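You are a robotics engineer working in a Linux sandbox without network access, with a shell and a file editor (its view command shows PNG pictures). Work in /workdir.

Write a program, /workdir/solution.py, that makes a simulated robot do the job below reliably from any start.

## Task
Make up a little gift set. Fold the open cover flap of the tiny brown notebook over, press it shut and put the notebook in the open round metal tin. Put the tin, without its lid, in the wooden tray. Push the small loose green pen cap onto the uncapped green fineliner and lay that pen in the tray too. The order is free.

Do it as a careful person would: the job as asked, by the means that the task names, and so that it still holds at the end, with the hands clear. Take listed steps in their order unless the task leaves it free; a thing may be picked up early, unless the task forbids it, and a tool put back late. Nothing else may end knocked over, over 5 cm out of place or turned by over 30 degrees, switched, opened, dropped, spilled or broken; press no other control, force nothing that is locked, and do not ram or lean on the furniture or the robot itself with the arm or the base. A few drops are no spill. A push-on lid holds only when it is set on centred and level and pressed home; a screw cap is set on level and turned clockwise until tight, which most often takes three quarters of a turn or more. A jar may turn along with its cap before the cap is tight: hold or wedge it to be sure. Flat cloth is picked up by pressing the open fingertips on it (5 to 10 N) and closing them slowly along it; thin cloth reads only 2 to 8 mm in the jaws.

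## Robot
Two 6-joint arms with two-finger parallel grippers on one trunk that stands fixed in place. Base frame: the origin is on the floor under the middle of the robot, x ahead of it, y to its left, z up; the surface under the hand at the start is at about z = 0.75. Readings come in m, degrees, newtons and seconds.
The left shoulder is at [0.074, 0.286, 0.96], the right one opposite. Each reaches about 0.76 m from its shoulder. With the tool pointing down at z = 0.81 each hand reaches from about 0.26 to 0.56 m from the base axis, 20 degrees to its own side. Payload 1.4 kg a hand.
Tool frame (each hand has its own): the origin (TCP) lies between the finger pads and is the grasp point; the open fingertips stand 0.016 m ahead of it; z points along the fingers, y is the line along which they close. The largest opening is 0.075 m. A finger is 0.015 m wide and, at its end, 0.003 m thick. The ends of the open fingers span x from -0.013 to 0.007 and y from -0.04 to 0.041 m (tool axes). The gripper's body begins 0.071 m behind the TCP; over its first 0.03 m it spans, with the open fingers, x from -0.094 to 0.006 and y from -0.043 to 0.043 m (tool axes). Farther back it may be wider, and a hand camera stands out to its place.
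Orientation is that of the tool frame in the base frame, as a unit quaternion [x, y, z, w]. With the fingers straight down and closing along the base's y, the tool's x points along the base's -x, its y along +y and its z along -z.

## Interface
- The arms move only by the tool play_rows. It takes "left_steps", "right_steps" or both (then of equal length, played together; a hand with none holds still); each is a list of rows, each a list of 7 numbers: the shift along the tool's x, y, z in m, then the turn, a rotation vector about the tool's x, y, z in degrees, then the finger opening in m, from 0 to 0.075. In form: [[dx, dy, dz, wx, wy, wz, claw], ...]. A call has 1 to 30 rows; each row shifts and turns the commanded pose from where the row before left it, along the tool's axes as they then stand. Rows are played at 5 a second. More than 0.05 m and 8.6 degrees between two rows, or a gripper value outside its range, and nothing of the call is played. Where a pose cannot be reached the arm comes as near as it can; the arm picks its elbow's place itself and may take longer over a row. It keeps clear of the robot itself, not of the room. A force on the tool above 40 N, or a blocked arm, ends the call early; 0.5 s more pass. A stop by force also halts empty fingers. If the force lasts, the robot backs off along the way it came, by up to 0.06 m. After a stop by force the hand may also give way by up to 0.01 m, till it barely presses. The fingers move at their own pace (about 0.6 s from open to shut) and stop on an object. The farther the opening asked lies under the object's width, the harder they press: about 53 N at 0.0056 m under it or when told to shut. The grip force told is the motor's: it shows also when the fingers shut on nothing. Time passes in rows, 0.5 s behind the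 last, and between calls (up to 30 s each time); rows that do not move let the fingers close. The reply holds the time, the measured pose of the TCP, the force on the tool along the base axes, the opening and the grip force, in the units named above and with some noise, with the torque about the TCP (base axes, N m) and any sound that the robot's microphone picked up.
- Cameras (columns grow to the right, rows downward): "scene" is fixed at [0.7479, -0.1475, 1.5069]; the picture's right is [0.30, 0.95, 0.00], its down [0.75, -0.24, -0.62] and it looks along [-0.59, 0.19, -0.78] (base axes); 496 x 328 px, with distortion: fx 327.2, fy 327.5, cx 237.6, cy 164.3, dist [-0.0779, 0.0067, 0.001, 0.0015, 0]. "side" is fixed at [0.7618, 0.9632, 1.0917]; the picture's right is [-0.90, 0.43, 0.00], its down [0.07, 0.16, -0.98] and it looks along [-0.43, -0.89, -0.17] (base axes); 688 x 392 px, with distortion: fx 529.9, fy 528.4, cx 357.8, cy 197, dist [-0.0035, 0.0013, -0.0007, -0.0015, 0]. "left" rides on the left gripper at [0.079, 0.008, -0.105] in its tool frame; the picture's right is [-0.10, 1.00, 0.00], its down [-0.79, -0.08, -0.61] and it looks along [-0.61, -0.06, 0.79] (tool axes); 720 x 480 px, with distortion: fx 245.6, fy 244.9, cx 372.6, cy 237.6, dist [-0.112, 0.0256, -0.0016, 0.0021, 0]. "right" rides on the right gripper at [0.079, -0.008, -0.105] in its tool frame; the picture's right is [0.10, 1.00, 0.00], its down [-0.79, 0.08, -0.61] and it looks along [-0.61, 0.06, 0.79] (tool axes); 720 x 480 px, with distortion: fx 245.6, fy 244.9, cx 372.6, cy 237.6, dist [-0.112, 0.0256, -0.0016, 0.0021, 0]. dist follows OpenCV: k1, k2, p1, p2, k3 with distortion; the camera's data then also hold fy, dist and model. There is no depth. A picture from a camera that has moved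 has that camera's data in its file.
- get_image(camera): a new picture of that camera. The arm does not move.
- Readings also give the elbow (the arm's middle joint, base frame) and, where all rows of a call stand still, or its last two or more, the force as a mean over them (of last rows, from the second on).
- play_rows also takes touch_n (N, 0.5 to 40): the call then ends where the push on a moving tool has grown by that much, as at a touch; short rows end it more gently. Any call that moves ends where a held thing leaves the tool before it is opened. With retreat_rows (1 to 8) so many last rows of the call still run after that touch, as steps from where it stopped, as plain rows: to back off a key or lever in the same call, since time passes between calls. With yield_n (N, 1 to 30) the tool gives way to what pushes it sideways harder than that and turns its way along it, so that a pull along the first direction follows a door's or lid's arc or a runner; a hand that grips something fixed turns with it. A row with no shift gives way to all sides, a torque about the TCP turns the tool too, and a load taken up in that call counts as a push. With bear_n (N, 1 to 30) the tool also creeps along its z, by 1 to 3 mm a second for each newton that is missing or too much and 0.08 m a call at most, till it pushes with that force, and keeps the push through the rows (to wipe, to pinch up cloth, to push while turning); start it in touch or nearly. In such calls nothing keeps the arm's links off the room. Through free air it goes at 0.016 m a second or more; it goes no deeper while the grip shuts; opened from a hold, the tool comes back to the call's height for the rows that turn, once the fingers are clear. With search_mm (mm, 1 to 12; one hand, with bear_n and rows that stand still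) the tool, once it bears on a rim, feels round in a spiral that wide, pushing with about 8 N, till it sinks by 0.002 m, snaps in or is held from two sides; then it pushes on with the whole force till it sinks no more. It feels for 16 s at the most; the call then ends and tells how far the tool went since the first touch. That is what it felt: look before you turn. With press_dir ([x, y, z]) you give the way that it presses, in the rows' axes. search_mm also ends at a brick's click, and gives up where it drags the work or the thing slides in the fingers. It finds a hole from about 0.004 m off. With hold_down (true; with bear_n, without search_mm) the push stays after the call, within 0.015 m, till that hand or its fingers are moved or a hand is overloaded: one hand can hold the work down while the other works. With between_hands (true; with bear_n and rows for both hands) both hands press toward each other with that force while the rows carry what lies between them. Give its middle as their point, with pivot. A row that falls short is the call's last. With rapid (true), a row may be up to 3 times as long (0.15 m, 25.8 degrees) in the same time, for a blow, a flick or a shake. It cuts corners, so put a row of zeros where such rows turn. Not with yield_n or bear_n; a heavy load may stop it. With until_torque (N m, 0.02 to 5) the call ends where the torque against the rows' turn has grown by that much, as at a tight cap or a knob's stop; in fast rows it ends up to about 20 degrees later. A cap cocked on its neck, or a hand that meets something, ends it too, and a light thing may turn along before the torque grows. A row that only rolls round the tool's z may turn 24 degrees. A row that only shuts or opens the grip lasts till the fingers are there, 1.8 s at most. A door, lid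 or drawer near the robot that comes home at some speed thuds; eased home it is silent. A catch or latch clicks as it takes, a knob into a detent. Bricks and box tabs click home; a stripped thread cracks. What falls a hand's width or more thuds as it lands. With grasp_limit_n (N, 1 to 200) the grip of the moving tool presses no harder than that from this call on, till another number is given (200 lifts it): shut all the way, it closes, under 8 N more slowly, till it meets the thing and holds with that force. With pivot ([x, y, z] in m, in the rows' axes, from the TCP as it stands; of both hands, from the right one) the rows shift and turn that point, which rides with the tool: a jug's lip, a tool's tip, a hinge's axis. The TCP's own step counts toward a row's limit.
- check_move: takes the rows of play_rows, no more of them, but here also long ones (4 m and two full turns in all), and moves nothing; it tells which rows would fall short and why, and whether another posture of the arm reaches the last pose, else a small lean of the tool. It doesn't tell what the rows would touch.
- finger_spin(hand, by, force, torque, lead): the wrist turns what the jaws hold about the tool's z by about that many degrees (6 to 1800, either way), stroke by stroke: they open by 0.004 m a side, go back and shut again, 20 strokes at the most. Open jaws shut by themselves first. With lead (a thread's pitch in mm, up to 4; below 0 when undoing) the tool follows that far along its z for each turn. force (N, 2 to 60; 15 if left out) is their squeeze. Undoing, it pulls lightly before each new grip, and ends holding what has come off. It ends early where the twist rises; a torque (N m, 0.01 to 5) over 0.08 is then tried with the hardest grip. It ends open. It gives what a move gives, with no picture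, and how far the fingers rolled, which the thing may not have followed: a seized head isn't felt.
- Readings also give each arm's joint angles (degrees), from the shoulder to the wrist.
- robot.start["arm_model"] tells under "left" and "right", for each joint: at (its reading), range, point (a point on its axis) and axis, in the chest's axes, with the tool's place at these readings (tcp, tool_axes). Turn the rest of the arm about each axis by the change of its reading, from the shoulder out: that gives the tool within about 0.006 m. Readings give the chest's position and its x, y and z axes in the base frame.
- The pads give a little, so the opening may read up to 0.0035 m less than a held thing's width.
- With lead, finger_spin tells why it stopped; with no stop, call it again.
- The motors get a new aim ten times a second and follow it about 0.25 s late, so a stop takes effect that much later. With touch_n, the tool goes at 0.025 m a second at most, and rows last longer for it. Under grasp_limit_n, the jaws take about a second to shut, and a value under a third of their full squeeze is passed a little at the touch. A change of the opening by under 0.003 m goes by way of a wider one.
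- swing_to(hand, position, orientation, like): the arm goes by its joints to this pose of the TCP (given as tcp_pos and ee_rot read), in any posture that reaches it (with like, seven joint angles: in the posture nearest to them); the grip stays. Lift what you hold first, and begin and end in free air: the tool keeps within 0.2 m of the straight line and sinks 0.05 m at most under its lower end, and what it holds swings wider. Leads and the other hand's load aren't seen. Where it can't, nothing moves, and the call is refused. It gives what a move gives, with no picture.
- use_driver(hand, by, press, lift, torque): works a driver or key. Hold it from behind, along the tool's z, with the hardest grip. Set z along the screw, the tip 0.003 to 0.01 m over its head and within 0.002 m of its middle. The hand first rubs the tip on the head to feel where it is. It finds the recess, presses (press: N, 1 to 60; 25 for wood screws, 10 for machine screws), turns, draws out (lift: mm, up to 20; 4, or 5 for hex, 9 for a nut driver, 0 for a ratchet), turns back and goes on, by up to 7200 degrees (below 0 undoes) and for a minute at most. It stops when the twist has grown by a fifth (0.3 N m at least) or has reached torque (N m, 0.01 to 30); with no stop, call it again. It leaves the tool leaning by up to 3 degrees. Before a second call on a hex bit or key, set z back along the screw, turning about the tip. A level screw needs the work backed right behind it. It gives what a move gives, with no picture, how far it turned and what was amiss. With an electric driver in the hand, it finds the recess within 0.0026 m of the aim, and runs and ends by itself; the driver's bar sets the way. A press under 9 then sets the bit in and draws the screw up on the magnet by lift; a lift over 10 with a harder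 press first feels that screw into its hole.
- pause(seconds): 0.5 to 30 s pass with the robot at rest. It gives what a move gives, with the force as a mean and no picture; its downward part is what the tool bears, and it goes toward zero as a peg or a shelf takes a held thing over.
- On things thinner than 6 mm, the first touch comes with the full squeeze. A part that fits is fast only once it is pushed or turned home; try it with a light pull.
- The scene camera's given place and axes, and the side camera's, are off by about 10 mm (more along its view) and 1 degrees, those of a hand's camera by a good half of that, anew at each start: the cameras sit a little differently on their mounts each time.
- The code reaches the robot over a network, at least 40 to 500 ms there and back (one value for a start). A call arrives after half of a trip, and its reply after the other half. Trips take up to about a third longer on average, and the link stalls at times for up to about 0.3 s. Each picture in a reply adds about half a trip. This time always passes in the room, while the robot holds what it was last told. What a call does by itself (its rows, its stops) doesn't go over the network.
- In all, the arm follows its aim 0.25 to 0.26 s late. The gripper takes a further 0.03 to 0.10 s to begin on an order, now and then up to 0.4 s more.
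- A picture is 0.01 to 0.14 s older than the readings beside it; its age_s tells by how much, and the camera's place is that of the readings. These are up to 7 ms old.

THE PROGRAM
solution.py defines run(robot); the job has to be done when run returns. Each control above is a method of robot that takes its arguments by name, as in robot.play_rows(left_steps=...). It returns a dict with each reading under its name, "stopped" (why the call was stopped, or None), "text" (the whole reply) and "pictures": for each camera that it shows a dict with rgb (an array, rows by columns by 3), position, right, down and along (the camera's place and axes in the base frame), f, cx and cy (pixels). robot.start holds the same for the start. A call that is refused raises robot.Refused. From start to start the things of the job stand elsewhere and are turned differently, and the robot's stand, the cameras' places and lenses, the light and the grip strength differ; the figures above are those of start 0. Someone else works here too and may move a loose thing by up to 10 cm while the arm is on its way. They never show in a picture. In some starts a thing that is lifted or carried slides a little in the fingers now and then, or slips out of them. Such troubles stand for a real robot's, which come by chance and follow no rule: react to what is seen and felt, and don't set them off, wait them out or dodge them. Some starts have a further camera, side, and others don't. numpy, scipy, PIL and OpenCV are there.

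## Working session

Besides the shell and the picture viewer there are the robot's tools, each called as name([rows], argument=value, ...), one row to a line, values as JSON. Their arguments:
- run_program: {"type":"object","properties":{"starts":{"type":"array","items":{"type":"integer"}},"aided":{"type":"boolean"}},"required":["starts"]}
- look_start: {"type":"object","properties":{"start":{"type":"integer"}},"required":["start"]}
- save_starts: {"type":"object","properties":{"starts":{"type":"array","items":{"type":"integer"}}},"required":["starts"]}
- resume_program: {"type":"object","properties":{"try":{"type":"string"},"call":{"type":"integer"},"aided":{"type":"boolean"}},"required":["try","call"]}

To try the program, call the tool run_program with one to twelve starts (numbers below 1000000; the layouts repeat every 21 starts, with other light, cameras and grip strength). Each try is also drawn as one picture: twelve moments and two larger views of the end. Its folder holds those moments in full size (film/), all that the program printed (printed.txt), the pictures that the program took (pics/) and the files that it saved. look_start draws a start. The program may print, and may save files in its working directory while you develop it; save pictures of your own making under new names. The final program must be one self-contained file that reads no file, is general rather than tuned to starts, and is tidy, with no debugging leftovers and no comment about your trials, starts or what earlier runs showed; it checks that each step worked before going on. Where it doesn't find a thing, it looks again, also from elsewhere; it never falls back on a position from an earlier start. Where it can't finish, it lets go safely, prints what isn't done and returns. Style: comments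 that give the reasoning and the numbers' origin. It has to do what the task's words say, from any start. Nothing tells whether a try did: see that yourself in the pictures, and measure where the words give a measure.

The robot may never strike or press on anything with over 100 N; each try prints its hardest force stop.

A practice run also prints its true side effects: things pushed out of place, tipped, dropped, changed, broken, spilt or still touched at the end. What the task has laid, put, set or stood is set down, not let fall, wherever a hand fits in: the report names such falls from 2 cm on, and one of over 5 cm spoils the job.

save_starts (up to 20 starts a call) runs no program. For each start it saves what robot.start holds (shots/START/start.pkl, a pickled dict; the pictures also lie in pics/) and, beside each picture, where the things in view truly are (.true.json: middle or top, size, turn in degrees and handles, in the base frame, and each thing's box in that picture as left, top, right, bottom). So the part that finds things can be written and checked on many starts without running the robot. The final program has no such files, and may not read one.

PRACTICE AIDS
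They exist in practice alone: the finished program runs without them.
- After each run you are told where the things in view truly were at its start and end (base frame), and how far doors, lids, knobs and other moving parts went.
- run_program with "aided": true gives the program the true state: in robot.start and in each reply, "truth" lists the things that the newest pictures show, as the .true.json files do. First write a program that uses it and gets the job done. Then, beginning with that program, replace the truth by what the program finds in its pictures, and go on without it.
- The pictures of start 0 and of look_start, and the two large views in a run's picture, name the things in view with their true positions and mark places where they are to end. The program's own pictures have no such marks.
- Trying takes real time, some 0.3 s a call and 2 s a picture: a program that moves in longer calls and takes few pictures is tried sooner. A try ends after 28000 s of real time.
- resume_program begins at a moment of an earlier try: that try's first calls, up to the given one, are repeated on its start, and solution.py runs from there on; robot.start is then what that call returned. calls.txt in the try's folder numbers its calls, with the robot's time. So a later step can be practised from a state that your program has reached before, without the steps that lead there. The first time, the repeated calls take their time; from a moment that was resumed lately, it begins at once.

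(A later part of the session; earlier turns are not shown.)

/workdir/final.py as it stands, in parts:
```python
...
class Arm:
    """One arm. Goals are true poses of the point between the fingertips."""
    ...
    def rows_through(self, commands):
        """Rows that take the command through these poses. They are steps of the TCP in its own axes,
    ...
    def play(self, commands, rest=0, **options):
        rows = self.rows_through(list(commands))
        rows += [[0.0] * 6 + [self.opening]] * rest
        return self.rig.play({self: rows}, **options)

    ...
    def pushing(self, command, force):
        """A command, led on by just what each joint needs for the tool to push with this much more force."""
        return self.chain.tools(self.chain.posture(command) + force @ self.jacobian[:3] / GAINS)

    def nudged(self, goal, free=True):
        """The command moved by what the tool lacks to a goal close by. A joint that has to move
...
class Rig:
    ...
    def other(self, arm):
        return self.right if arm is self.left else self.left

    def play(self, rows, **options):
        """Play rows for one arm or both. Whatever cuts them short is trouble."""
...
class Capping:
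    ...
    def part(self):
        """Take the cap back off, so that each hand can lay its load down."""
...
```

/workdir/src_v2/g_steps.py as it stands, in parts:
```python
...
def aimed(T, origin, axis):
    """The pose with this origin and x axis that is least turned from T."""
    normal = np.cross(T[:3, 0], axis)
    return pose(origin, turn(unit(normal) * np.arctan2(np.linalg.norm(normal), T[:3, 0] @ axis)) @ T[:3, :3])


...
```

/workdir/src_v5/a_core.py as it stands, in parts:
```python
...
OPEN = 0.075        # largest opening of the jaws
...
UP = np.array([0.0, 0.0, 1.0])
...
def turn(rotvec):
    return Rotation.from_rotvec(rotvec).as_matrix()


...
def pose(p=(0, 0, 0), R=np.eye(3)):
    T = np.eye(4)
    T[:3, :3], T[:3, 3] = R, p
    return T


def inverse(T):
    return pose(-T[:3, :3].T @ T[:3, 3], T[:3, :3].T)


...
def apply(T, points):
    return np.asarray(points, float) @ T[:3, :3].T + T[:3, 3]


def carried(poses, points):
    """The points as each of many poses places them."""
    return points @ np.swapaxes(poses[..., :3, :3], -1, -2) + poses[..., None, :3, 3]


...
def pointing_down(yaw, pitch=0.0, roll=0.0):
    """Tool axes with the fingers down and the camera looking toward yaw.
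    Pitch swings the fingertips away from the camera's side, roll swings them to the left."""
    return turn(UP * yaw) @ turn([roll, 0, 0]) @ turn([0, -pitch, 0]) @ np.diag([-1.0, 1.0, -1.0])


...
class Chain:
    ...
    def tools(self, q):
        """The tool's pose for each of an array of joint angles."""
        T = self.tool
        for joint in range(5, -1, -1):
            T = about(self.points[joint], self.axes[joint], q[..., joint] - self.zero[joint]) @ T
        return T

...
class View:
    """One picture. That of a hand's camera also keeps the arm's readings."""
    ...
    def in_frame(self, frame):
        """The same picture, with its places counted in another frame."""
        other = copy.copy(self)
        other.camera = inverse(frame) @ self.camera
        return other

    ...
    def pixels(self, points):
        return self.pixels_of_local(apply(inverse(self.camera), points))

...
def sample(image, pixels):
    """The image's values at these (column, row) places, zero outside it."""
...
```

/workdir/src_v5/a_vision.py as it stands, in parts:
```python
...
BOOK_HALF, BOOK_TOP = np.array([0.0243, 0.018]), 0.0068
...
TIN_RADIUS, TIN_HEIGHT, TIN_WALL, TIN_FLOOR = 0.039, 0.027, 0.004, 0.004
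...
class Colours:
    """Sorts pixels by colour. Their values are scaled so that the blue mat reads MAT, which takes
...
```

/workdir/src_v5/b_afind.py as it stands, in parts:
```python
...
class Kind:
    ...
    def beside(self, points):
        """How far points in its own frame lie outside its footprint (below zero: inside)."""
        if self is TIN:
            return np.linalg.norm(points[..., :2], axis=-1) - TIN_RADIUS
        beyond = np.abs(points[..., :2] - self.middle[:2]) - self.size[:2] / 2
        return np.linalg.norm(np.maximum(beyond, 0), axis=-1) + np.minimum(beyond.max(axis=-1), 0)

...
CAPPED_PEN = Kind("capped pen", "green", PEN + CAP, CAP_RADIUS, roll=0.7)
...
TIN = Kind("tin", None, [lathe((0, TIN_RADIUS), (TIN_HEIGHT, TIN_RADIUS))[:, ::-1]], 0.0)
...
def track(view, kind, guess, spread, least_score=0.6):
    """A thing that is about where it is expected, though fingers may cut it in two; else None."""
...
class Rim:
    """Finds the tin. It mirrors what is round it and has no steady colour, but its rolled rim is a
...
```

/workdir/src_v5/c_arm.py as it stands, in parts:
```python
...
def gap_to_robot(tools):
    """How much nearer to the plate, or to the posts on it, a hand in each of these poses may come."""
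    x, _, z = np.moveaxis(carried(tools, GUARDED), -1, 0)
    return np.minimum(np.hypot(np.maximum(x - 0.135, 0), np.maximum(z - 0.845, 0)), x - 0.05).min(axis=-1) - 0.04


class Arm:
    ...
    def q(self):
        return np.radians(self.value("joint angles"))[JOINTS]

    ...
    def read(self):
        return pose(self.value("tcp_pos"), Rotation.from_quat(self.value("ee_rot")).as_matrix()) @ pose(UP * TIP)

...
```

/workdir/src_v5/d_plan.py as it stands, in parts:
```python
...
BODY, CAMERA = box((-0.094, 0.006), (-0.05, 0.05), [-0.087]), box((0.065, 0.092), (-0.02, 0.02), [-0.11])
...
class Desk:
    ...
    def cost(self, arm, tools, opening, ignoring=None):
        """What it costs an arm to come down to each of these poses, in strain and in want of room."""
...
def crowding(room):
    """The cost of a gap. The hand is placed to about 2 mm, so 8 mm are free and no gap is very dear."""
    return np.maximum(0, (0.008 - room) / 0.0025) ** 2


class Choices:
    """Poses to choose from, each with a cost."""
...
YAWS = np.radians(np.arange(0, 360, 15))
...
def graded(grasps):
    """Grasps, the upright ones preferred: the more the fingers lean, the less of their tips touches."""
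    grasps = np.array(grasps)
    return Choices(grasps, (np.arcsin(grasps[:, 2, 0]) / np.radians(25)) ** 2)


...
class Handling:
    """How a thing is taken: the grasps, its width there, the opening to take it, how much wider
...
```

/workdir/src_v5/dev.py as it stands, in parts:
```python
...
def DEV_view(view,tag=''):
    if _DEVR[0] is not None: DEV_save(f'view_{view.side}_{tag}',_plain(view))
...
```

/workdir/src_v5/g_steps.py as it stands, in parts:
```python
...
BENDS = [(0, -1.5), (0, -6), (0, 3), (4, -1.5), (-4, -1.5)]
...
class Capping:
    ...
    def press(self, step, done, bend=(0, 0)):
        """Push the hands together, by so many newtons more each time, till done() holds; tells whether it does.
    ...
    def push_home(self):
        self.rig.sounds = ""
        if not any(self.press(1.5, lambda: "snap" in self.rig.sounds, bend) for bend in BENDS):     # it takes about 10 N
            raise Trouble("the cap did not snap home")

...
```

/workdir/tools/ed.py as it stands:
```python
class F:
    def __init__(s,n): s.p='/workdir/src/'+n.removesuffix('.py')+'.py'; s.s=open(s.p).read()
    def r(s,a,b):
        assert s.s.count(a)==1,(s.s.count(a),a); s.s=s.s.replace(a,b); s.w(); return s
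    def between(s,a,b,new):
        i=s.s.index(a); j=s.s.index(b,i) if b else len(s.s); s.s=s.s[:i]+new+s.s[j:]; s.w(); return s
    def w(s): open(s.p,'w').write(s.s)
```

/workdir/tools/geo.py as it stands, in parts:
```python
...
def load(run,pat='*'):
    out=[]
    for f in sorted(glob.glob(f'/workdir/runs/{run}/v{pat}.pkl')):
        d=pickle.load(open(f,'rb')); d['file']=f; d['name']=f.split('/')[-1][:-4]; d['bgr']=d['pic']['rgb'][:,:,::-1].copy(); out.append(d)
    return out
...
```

```bash
cd /workdir && grep -n "def DEV_view" -A12 src/dev.py | head -30; cat > /tmp/e.py <<'EOF'
exec(open('/workdir/tools/ed.py').read())
F('a_vision').r('''        self.mat = (blue > 1.16 * red + 0.05) & (blue > 0.98 * green) & ~self.green     # bluer than the fingers that it tints
''','''        # The mat is bluer than the fingers that it tints.
        self.mat = (blue > 1.16 * red + 0.05) & (blue > 0.98 * green) & ~self.green
''')
F('b_afind').r('''    strips = np.array([[(x, side * y, BOOK_TOP) for x in (-0.012, 0, 0.012) for y in (0.026, 0.031, 0.036)] for side in (-1, 1)])
''','''    strips = np.array([[(x, side * y, BOOK_TOP) for x in (-0.012, 0, 0.012) for y in (0.026, 0.031, 0.036)]
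                       for side in (-1, 1)])
''').r('''        floor = Colours(sample(view.values, view.pixels(apply(seen.pose, 0.7 * TIN_RADIUS * Rim.SPOKES + UP * TIN_HEIGHT))))
''','''        within = apply(seen.pose, 0.7 * TIN_RADIUS * Rim.SPOKES + UP * TIN_HEIGHT)
        floor = Colours(sample(view.values, view.pixels(within)))
''')
F('c_arm').r('''        gap = np.minimum(gap_to_robot(self.chain.tools(q[possible])), gap_to_robot(tools[possible]) + 0.015) - self.wariness
''','''        gap = np.minimum(gap_to_robot(self.chain.tools(q[possible])), gap_to_robot(tools[possible]) + 0.015)
        gap -= self.wariness
''').r('''        count = int(max(np.linalg.norm((end - start)[:3, 3]) / (0.2 * speed), sweep / np.radians(7))) + 1    # 0.2 s a row
''','''        length = np.linalg.norm((end - start)[:3, 3])
        count = int(max(length / (0.2 * speed), sweep / np.radians(7))) + 1     # 0.2 s a row
''').r('''            T = pose((start + share * (end - start))[:3, 3], self.chain.tools(q_start + share * (q_end - q_start))[:3, :3])
''','''            T = pose((start + share * (end - start))[:3, 3],
                     self.chain.tools(q_start + share * (q_end - q_start))[:3, :3])
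''').r('''        view = View(self.rig.robot.get_image(camera=self.side)["pictures"][self.side], self)
        DEV_view(view)
        return view
''','''        return View(self.rig.robot.get_image(camera=self.side)["pictures"][self.side], self)
''')
F('d_plan').r('''            self.maps["clutter"] = np.minimum(self.maps["clutter"], np.linalg.norm((self.grid - point)[..., :2], axis=-1))
''','''            distance = np.linalg.norm((self.grid - point)[..., :2], axis=-1)
            self.maps["clutter"] = np.minimum(self.maps["clutter"], distance)
''').r('''"""Whether a thing lies within a container's walls, as near as pictures tell: the tin to 4 mm, smaller things to 7."""''',
'''"""Whether a thing lies within a container's walls, as near as pictures tell: the tin to 4 mm,
        smaller things to 7."""''').r('''            camera = carried(tools[possible], CAMERA).mean(axis=-2)     # behind x = 0.2 the robot's plate is in its view
''','''            # Behind x = 0.2 the robot's plate is in the camera's view.
            camera = carried(tools[possible], CAMERA).mean(axis=-2)
''').r('''                           for x in np.arange(0.24, 0.55, 0.02) for y in np.arange(-0.24, 0.25, 0.02) for yaw in YAWS[::2]])
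''','''                           for x in np.arange(0.24, 0.55, 0.02) for y in np.arange(-0.24, 0.25, 0.02)
                           for yaw in YAWS[::2]])
''').r('''    TIN: Handling([pose(R=turn(UP * yaw)) @ pose([0.008 * pitch - 0.004, side * (TIN_RADIUS - TIN_WALL / 2), 0.015], pointing_down(0, pitch))
''','''    TIN: Handling([pose(R=turn(UP * yaw))
                   @ pose([0.008 * pitch - 0.004, side * (TIN_RADIUS - TIN_WALL / 2), 0.015], pointing_down(0, pitch))
''').r('''    return Choices(places, crowding(CAPPED_PEN.beside(apply(inverse(desk.poses[CAPPED_PEN]), places[:, :3, 3])) - TIN_RADIUS) / 4)
''','''    from_pen = CAPPED_PEN.beside(apply(inverse(desk.poses[CAPPED_PEN]), places[:, :3, 3]))
    return Choices(places, crowding(from_pen - TIN_RADIUS) / 4)
''')
F('f_job').r('''        costs = {arm: self.desk.cost(arm, tools, OPEN) + graded(tools).costs + np.linalg.norm(tools - arm.pose, axis=(1, 2))
                 + 5 * np.linalg.norm(arm.pose[:2, 3] - point[:2]) for arm in self.rig.arms}
''','''        costs = {arm: self.desk.cost(arm, tools, OPEN) + graded(tools).costs
                 + np.linalg.norm(tools - arm.pose, axis=(1, 2)) + 5 * np.linalg.norm(arm.pose[:2, 3] - point[:2])
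                 for arm in self.rig.arms}
''').r('''            slid, tilted = (track(view.in_frame(view.tool), kind, inverse(arm.grasp), [0.004, 0.001, depth, kind.roll, tilt, 0.02])
''','''            slid, tilted = (track(view.in_frame(view.tool), kind, inverse(arm.grasp),
                                  [0.004, 0.001, depth, kind.roll, tilt, 0.02])
''').r('''            arm.grasp = inverse(aimed(inverse(arm.grasp), seen.pose[:3, 3], seen.pose[:3, 0]) if kind.roll else seen.pose)
''','''            held = aimed(inverse(arm.grasp), seen.pose[:3, 3], seen.pose[:3, 0]) if kind.roll else seen.pose
            arm.grasp = inverse(held)
''').r('''"""Put a thing into the first of these containers, and see that it is there. Tells whether it had to be moved."""''',
'''"""Put a thing into the first of these containers, and see that it is there.
        Tells whether it had to be moved."""''')
F('g_steps').r('''            guess = arm.load_pose
            seen = [track(view, arm.load, guess, [0.004, 0.004, 0.004, arm.load.roll, 0.05, 0.05], 0.35) for view in views]
''','''            guess, spread = arm.load_pose, [0.004, 0.004, 0.004, arm.load.roll, 0.05, 0.05]
            seen = [track(view, arm.load, guess, spread, 0.35) for view in views]
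''')
EOF
python /tmp/e.py; sed -n 80,108p src/g_steps.py; cat src/dev.py; cat src/e9.py
```

```text
41:def DEV_view(view,tag=''):
42-    if _DEVR[0] is not None: DEV_save(f'view_{view.side}_{tag}',_plain(view))
43-def unview(d):
44-    v=View.__new__(View); v.__dict__.update(d); v.gain=mat_gain(v.rgb); v.colours=Colours(cv2.GaussianBlur(v.values,(0,0),0.9),246*v.gain); v.covered=np.zeros(v.rgb.shape[:2],bool); return v
45-def _kinds(): return {k.name:k for k in globals().values() if isinstance(k,Kind)}
46-DEV_NAMES={'pen':['fineliner pen'],'cap':['pen cap'],'capped pen':['fineliner pen','pen cap'],'tin':['round tin'],'tray':['wooden display tray'],'shut notebook':['tiny notebook','tiny notebook cover','tiny notebook charm'],'open notebook':['tiny notebook','tiny notebook cover']}
47-def DEV_state(rig,name,desk=None):
48-    DEV('CHECKPOINT',name,'call',_DEVR[0].n,'t',_DEVR[0].t)
49-    extra=desk and dict(_plain(desk),poses={k.name:T for k,T in desk.poses.items()})
50-    pickle.dump(dict(n=_DEVR[0].n,extra=extra,reading={k:v for k,v in rig.reading.items() if k!='pictures'},arms=[{k:(_plain(v) if k in('chain','errors') else v.name if isinstance(v,Kind) else v) for k,v in _plain(a).items()} for a in rig.arms]),open(f'ck_{name}.pkl','wb'))
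51-def DEV_restore(robot,path):
52-    d=pickle.load(open(path,'rb')); rig=Rig.__new__(Rig); rig.robot=robot; rig.reading=d['reading']; rig.arms=[]; rig.sounds=''
53-    for s in d['arms']:
        if self.mouth[0] > 0.008:
            raise Trouble("the cap did not slide over the nib")

    def press(self, step, done, bend=(0, 0)):
        """Push the hands together, by so many newtons more each time, till done() holds; tells whether it does.
        The soft wrists would buckle, so each step also brings both back onto the axis."""
        cap, direction = self.left.load_pose, self.right.load_pose[:3, 0] + self.place[:3, 1:3] @ np.radians(bend)
        pen_hand, cap_hand = self.right.pose, aimed(cap, cap[:3, 3], unit(direction)) @ self.left.grasp
        for _ in range(9):
            along = (self.left.pose - cap_hand - self.right.pose + pen_hand)[:3, 3] @ self.axis
            goals = {self.right: pen_hand, self.left: shifted(cap_hand, along * self.axis)}
            self.rig.play({arm: arm.rows_through([arm.pushing(arm.nudged(goal, False), -arm.sign * share * step * self.axis)
                                                  for share in (1 / 3, 2 / 3, 1)]) for arm, goal in goals.items()})
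            DEV_rel(self, "push")
            if done():
                break
        finished = done()
        self.ease()
        return finished

    def push_home(self):
        self.rig.sounds = ""
        if not any(self.press(1.5, lambda: "snap" in self.rig.sounds, bend) for bend in BENDS):     # it takes about 10 N
            raise Trouble("the cap did not snap home")

    def ease(self):
        self.rig.play({arm: arm.rows_through(arm.easing()) for arm in self.rig.arms})
        DEV_rel(self, "eased")

import pickle, time, os, traceback
np.set_printoptions(precision=4, suppress=True, linewidth=200)
_LOG=[None]
def DEV(*a):
    if _LOG[0] is None: print(*a)
    else: print(*a,file=_LOG[0],flush=True)
def mm(v): return np.round(1000*np.asarray(v),1)
def dg(v): return np.round(np.degrees(v),1)
_KNOWN=('_tcp_pos','_ee_rot','_force','mean force','_ft_torque','_gripper_width','_joint angles','_elbow','z of')
class DevRobot:
    def __init__(s,robot):
        s.robot=robot; s.start=robot.start; s.Refused=robot.Refused; s.n=0; s.truth=robot.start.get('truth'); s.t=0
        _LOG[0]=open('log.txt','w'); _DEVR[0]=s
    def __getattr__(s,f):
        def call(**kw):
            if s.n>800: raise RuntimeError('budget')
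            r=getattr(s.robot,f)(**kw); s.n+=1; s.t=r.get('t',s.t)
            ex={k:v for k,v in r.items() if not k.endswith(_KNOWN) and k not in('text','t','truth','taken','pictures','chest position','chest axes') and v is not None}
            if ex and not (f=='check_move' and 'short' not in r['text']): DEV('   call',s.n,f,'t',s.t,ex)
            s.truth=r.get('truth'); return r
        return call
_DEVR=[None]
def DEV_true(*names):
    s=_DEVR[0]
    if not s.truth: return
    out=[]
    for n in names:
        c=[t for t in s.truth if t['name']==n and (n!='pen cap' or abs(t['yaw']+123)>0.5 and t['size'][0]==0.011) and (n!='fineliner pen' or t['size'][2]==0.141)]
        t=max(c,key=lambda t:t['centre'][1]) if c else None
        out.append(t)
    DEV('   TRUE',*[f"{n.split()[-1]} "+('-' if not t else f"{t['now']}" if 'now' in t else f"{mm(t['centre']).astype(int)} y{t.get('yaw')} t{t.get('tilt')} f{t['foot_top_z'][0]}") for n,t in zip(names,out)])
    return out
def DEV_calib(arms,x,angles,pixels,tips):
    DEV('calib n',len(angles),'good',(np.abs(angles)<0.003).sum(),'med mrad',np.median(np.abs(angles)*1000).round(2),'tip px',pixels.round(1),'marks',len(tips)//3,np.percentile(np.linalg.norm(tips.reshape(-1,3),axis=1)*1000,[50,90]).round(1),mm(x[40:]))
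    for a in arms:
        e=a.errors; DEV('  dq',dg(e.offsets),'base',mm(e.base),'cam',mm(e.mount_shift),dg(rotvec(e.mount_turn)),'sag',e.sag.round(2),'play',np.degrees(e.play).round(2))
def DEV_save(name,obj):
    pickle.dump(obj,open(f'{_DEVR[0].n:03d}_{name}.pkl','wb'))
def _plain(o):
    return {k:v for k,v in o.__dict__.items() if k not in ('rig','values','colours','edges','covered')}
def DEV_view(view,tag=''):
    if _DEVR[0] is not None: DEV_save(f'view_{view.side}_{tag}',_plain(view))
def unview(d):
    v=View.__new__(View); v.__dict__.update(d); v.gain=mat_gain(v.rgb); v.colours=Colours(cv2.GaussianBlur(v.values,(0,0),0.9),246*v.gain); v.covered=np.zeros(v.rgb.shape[:2],bool); return v
def _kinds(): return {k.name:k for k in globals().values() if isinstance(k,Kind)}
DEV_NAMES={'pen':['fineliner pen'],'cap':['pen cap'],'capped pen':['fineliner pen','pen cap'],'tin':['round tin'],'tray':['wooden display tray'],'shut notebook':['tiny notebook','tiny notebook cover','tiny notebook charm'],'open notebook':['tiny notebook','tiny notebook cover']}
def DEV_state(rig,name,desk=None):
    DEV('CHECKPOINT',name,'call',_DEVR[0].n,'t',_DEVR[0].t)
    extra=desk and dict(_plain(desk),poses={k.name:T for k,T in desk.poses.items()})
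    pickle.dump(dict(n=_DEVR[0].n,extra=extra,reading={k:v for k,v in rig.reading.items() if k!='pictures'},arms=[{k:(_plain(v) if k in('chain','errors') else v.name if isinstance(v,Kind) else v) for k,v in _plain(a).items()} for a in rig.arms]),open(f'ck_{name}.pkl','wb'))
def DEV_restore(robot,path):
    d=pickle.load(open(path,'rb')); rig=Rig.__new__(Rig); rig.robot=robot; rig.reading=d['reading']; rig.arms=[]; rig.sounds=''
    for s in d['arms']:
        a=Arm.__new__(Arm); a.wariness=0; a.astray=False; a.__dict__.update(s); a.rig=rig; a.load=_kinds().get(s.get('load'))
        a.chain=Chain.__new__(Chain); a.chain.__dict__.update(s['chain']); a.errors=Errors(); a.errors.__dict__.update(s['errors']); rig.arms.append(a)
    rig.left,rig.right=rig.arms
    if robot is not None: robot.n=d['n']
    desk=None
    if d['extra'] and 'poses' in d['extra']:
        desk=Desk.__new__(Desk); desk.__dict__.update(d['extra']); desk.poses={_kinds()[n]:T for n,T in desk.poses.items()}
    return rig,desk
def DEV_spot(view,kind,seen,known):
    if _LOG[0] is None: return
    DEV(f'   spot[{_DEVR[0].n}]',kind.name,'NOT SEEN' if not seen else f'{mm(seen.middle)} yaw {dg(heading(seen.pose[:3,0]))} sc {seen.score:.2f} {seen.in_sight:.2f} moved {None if known is None else mm(seen.middle-apply(known,kind.middle))}')
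def DEV_arm(a,tag='',goal=None):
    T=a.pose
    DEV(f'[{_DEVR[0].n} {_DEVR[0].t}]',tag,a.side,'p',mm(T[:3,3]),*(() if goal is None else ('err',mm(T[:3,3]-goal[:3,3]),dg(rotvec(T[:3,:3]@goal[:3,:3].T)))),'lag',mm(a.read[:3,3]-a.command[:3,3]),'F',a.force.round(1),'w',mm(a.width),a.value('gripper_force'))

def overlay(v,lumps,outs=(),size=400,frame=np.eye(4),text='',pad=12,centre=None,half=None,gain=1.3):
    P=[v.pixels(apply(frame,l)) for l in lumps]; A=np.vstack(P+[o.pixels for o in outs]).clip([-20,-20],[740,500])
    c=(A.min(0)+A.max(0))/2 if centre is None else np.array(centre); h=half or np.ptp(A,axis=0).max()/2+pad; k=size/2/h
    M=np.array([[k,0,size/2-k*c[0]],[0,k,size/2-k*c[1]]])
    im=cv2.warpAffine(np.clip(v.rgb[:,:,::-1]*gain,0,255).astype(np.uint8),M,(size,size),flags=cv2.INTER_CUBIC)
    f=lambda p:((p@M[:,:2].T+M[:,2])*16).clip(-1e6,1e6).astype(np.int32)
    for l in lumps:
        L=apply(inverse(v.camera)@frame,l); h=L[cv2.convexHull((L[:,:2]/np.maximum(L[:,2:],1e-3)).astype(np.float32),returnPoints=False)[:,0]]
        t=np.linspace(0,1,8)[:,None,None]; h=(h*(1-t)+np.roll(h,-1,0)*t).transpose(1,0,2).reshape(-1,3)
        cv2.polylines(im,[f(v.pixels_of_local(h))],True,(255,255,255),1,cv2.LINE_AA,4)
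    for o in outs:
        for p,fr in zip(f(o.pixels),o.free): cv2.circle(im,tuple(map(int,p)),16,(0,0,255) if fr else (255,0,255),-1,cv2.LINE_AA,4)
    cv2.putText(im,str(text),(4,16),0,0.5,(0,255,255),1); return im

def DEV_fit(view,kind,T,angle,outline,score,in_sight):
    if _DEVR[0] is None or _LOG[0] is None: return
    n=_DEVR[0].n
    DEV(f'   fit[{n}]',view.side,kind.name,mm(T[:3,3]),'yaw',dg(heading(T[:3,0])),'tilt',dg(np.arcsin(T[2,:2])),'par',round(angle*57.3,1),'sc',round(score,2),round(in_sight,2))
    os.makedirs('fits',exist_ok=True)
    cv2.imwrite(f'fits/{n:04d}_{view.side}_{kind.name.replace(" ","_")}.jpg',overlay(view,placed(kind.shape,T,angle),[outline] if outline else [],pad=25,text=f'{n} {view.side} {kind.name} {score:.2f}'))

def DEV_look(arm,kind):
    if _DEVR[0].truth is not None: arm.look(); DEV_true(*DEV_NAMES[kind.name])
def DEV_rel(c,tag):
    left,right,place=c.left,c.right,c.place
    DEV(f'[{_DEVR[0].n}]', tag, mm(c.mouth), dg((inverse(right.load_pose) @ left.load_pose)[1:3, 0]), 'F', (left.force @ place[:3, 0]).round(1),(right.force @ place[:3, 0]).round(1), 'lead', mm((left.command - left.read)[:3, 3] @ place[:3, :3]).round(), mm((right.command - right.read)[:3, 3] @ place[:3, :3]).round())
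def DEV_capping(c): pass
def run(robot):
    robot=DevRobot(robot); rig=Rig(robot)
    try:
        desk=take_bearings(rig); DEV({k.name:mm(apply(T,k.middle)) for k,T in desk.poses.items()}); DEV_state(rig,'calib',desk)
        Job(rig,desk).complete()
    except Exception: DEV(traceback.format_exc())
```

```bash
cd /workdir && cat >> src/dev.py <<'EOF'
_look=Arm.look
def _devlook(self):
    v=_look(self); DEV_view(v); return v
Arm.look=_devlook
EOF
grep -n "def persist" -A16 src/g_steps.py; grep -n "def free_hands" -A12 src/g_steps.py; cat src/h_start.py src/z_run.py
cat > /tmp/e.py <<'EOF'
exec(open('/workdir/tools/ed.py').read())
F('g_steps').r('''            self.rig.play({arm: arm.rows_through([arm.pushing(arm.nudged(goal, False), -arm.sign * share * step * self.axis)
                                                  for share in (1 / 3, 2 / 3, 1)]) for arm, goal in goals.items()})
''','''            self.rig.play({arm: arm.rows_through([arm.pushing(arm.nudged(goal, False), -arm.sign * force)
                                                  for force in ramp]) for arm, goal in goals.items()})
''').r('''        for _ in range(9):
            along = (self.left.pose''','''        ramp = np.outer([1 / 3, 2 / 3, 1], step * self.axis)
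        for _ in range(9):
            along = (self.left.pose''').r('''        if not any(self.press(1.5, lambda: "snap" in self.rig.sounds, bend) for bend in BENDS):     # it takes about 10 N
''','''        if not any(self.press(1.5, lambda: "snap" in self.rig.sounds, bend) for bend in BENDS):
''').r('''    def push_home(self):
''','''    def push_home(self):
        """Push till the cap is heard to snap on, which takes about 10 N."""
''')
EOF
python /tmp/e.py; python tools/final.py
```

```text
232:    def persist(self, part, tries):
233-        """Go at a part of the job till it is done. Each go begins by looking how far it has got.
234-        Returns None, or the trouble that was too much."""
235-        last = None
236-        for _ in range(tries):
237-            try:
238-                return part()
239-            except Trouble as trouble:
240-                last = trouble
241-                print(f"Setback: {trouble}."); DEV("TROUBLE", trouble); DEV_state(self.rig, f"trouble{_DEVR[0].n}", self.desk)
242-                self.free_hands()
243-        return last
244-
245-    def complete(self):
246-        parts = {"the shut notebook in the tin, in the tray": self.pack_notebook,
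247-                 "the capped pen in the tray": self.pack_pen}
248-        for tries in (7, 3):        # the second round sees that all still holds, and mends what does not
222:    def free_hands(self):
223-        for arm in self.rig.arms:
224-            for choosy in (True, True, True, False, False):
225-                try:
226-                    self.rig.regain()
227-                    self.free_hand(arm, choosy)
228-                    break
229-                except Trouble as trouble:
230-                    print(f"While freeing the {arm.side} hand: {trouble}."); DEV("TROUBLE freeing", trouble)
231-
232-    def persist(self, part, tries):
233-        """Go at a part of the job till it is done. Each go begins by looking how far it has got.
234-        Returns None, or the trouble that was too much."""
def take_bearings(rig):
    """Calibrate the arms and map the desk. If one survey gives too little to go by, a second is added."""
    views = []
    for _ in range(2):
        views += survey(rig)
        if calibrate(rig.arms, views) > 15 * Errors.COUNT:      # pairs of rays that meet: several for each unknown
            return Desk(views)
    raise Trouble("the hands' pictures do not agree on the desk")


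def run(robot):
    rig = Rig(robot)
    try:
        desk = take_bearings(rig)
    except Trouble as trouble:
        print(f"Not done: any of the job; {trouble}.")
        return
    Job(rig, desk).complete()
unused []
undefined set()
1967 lines; longer than 120: 0 max 120
```

```bash
cd /workdir && cat > /tmp/e.py <<'EOF'
exec(open('/workdir/tools/ed.py').read())
F('a_core').r('''    """A step did not work; the text says what was seen or felt."""
''','''    """A step did not work; the text says what was seen or felt."""


# A fit to a degenerate patch of a picture can fail, too; that step is then taken up again like any other.
SETBACKS = (Trouble, ValueError, cv2.error)
''')
F('g_steps').r('''                except Trouble as trouble:
                    print(f"While freeing''','''                except SETBACKS as trouble:
                    print(f"While freeing''').r('''            except Trouble as trouble:
                last = trouble''','''            except SETBACKS as trouble:
                last = trouble''').r('''        except Trouble:
            capping.part()''','''        except SETBACKS:
            capping.part()''')
F('z_run').r("except Trouble as trouble","except SETBACKS as trouble")
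EOF
python /tmp/e.py; python tools/final.py; python -c "
import numpy as np; print(issubclass(np.linalg.LinAlgError,ValueError))
import solution"
```

```text
unused []
undefined set()
1971 lines; longer than 120: 0 max 120
True
```

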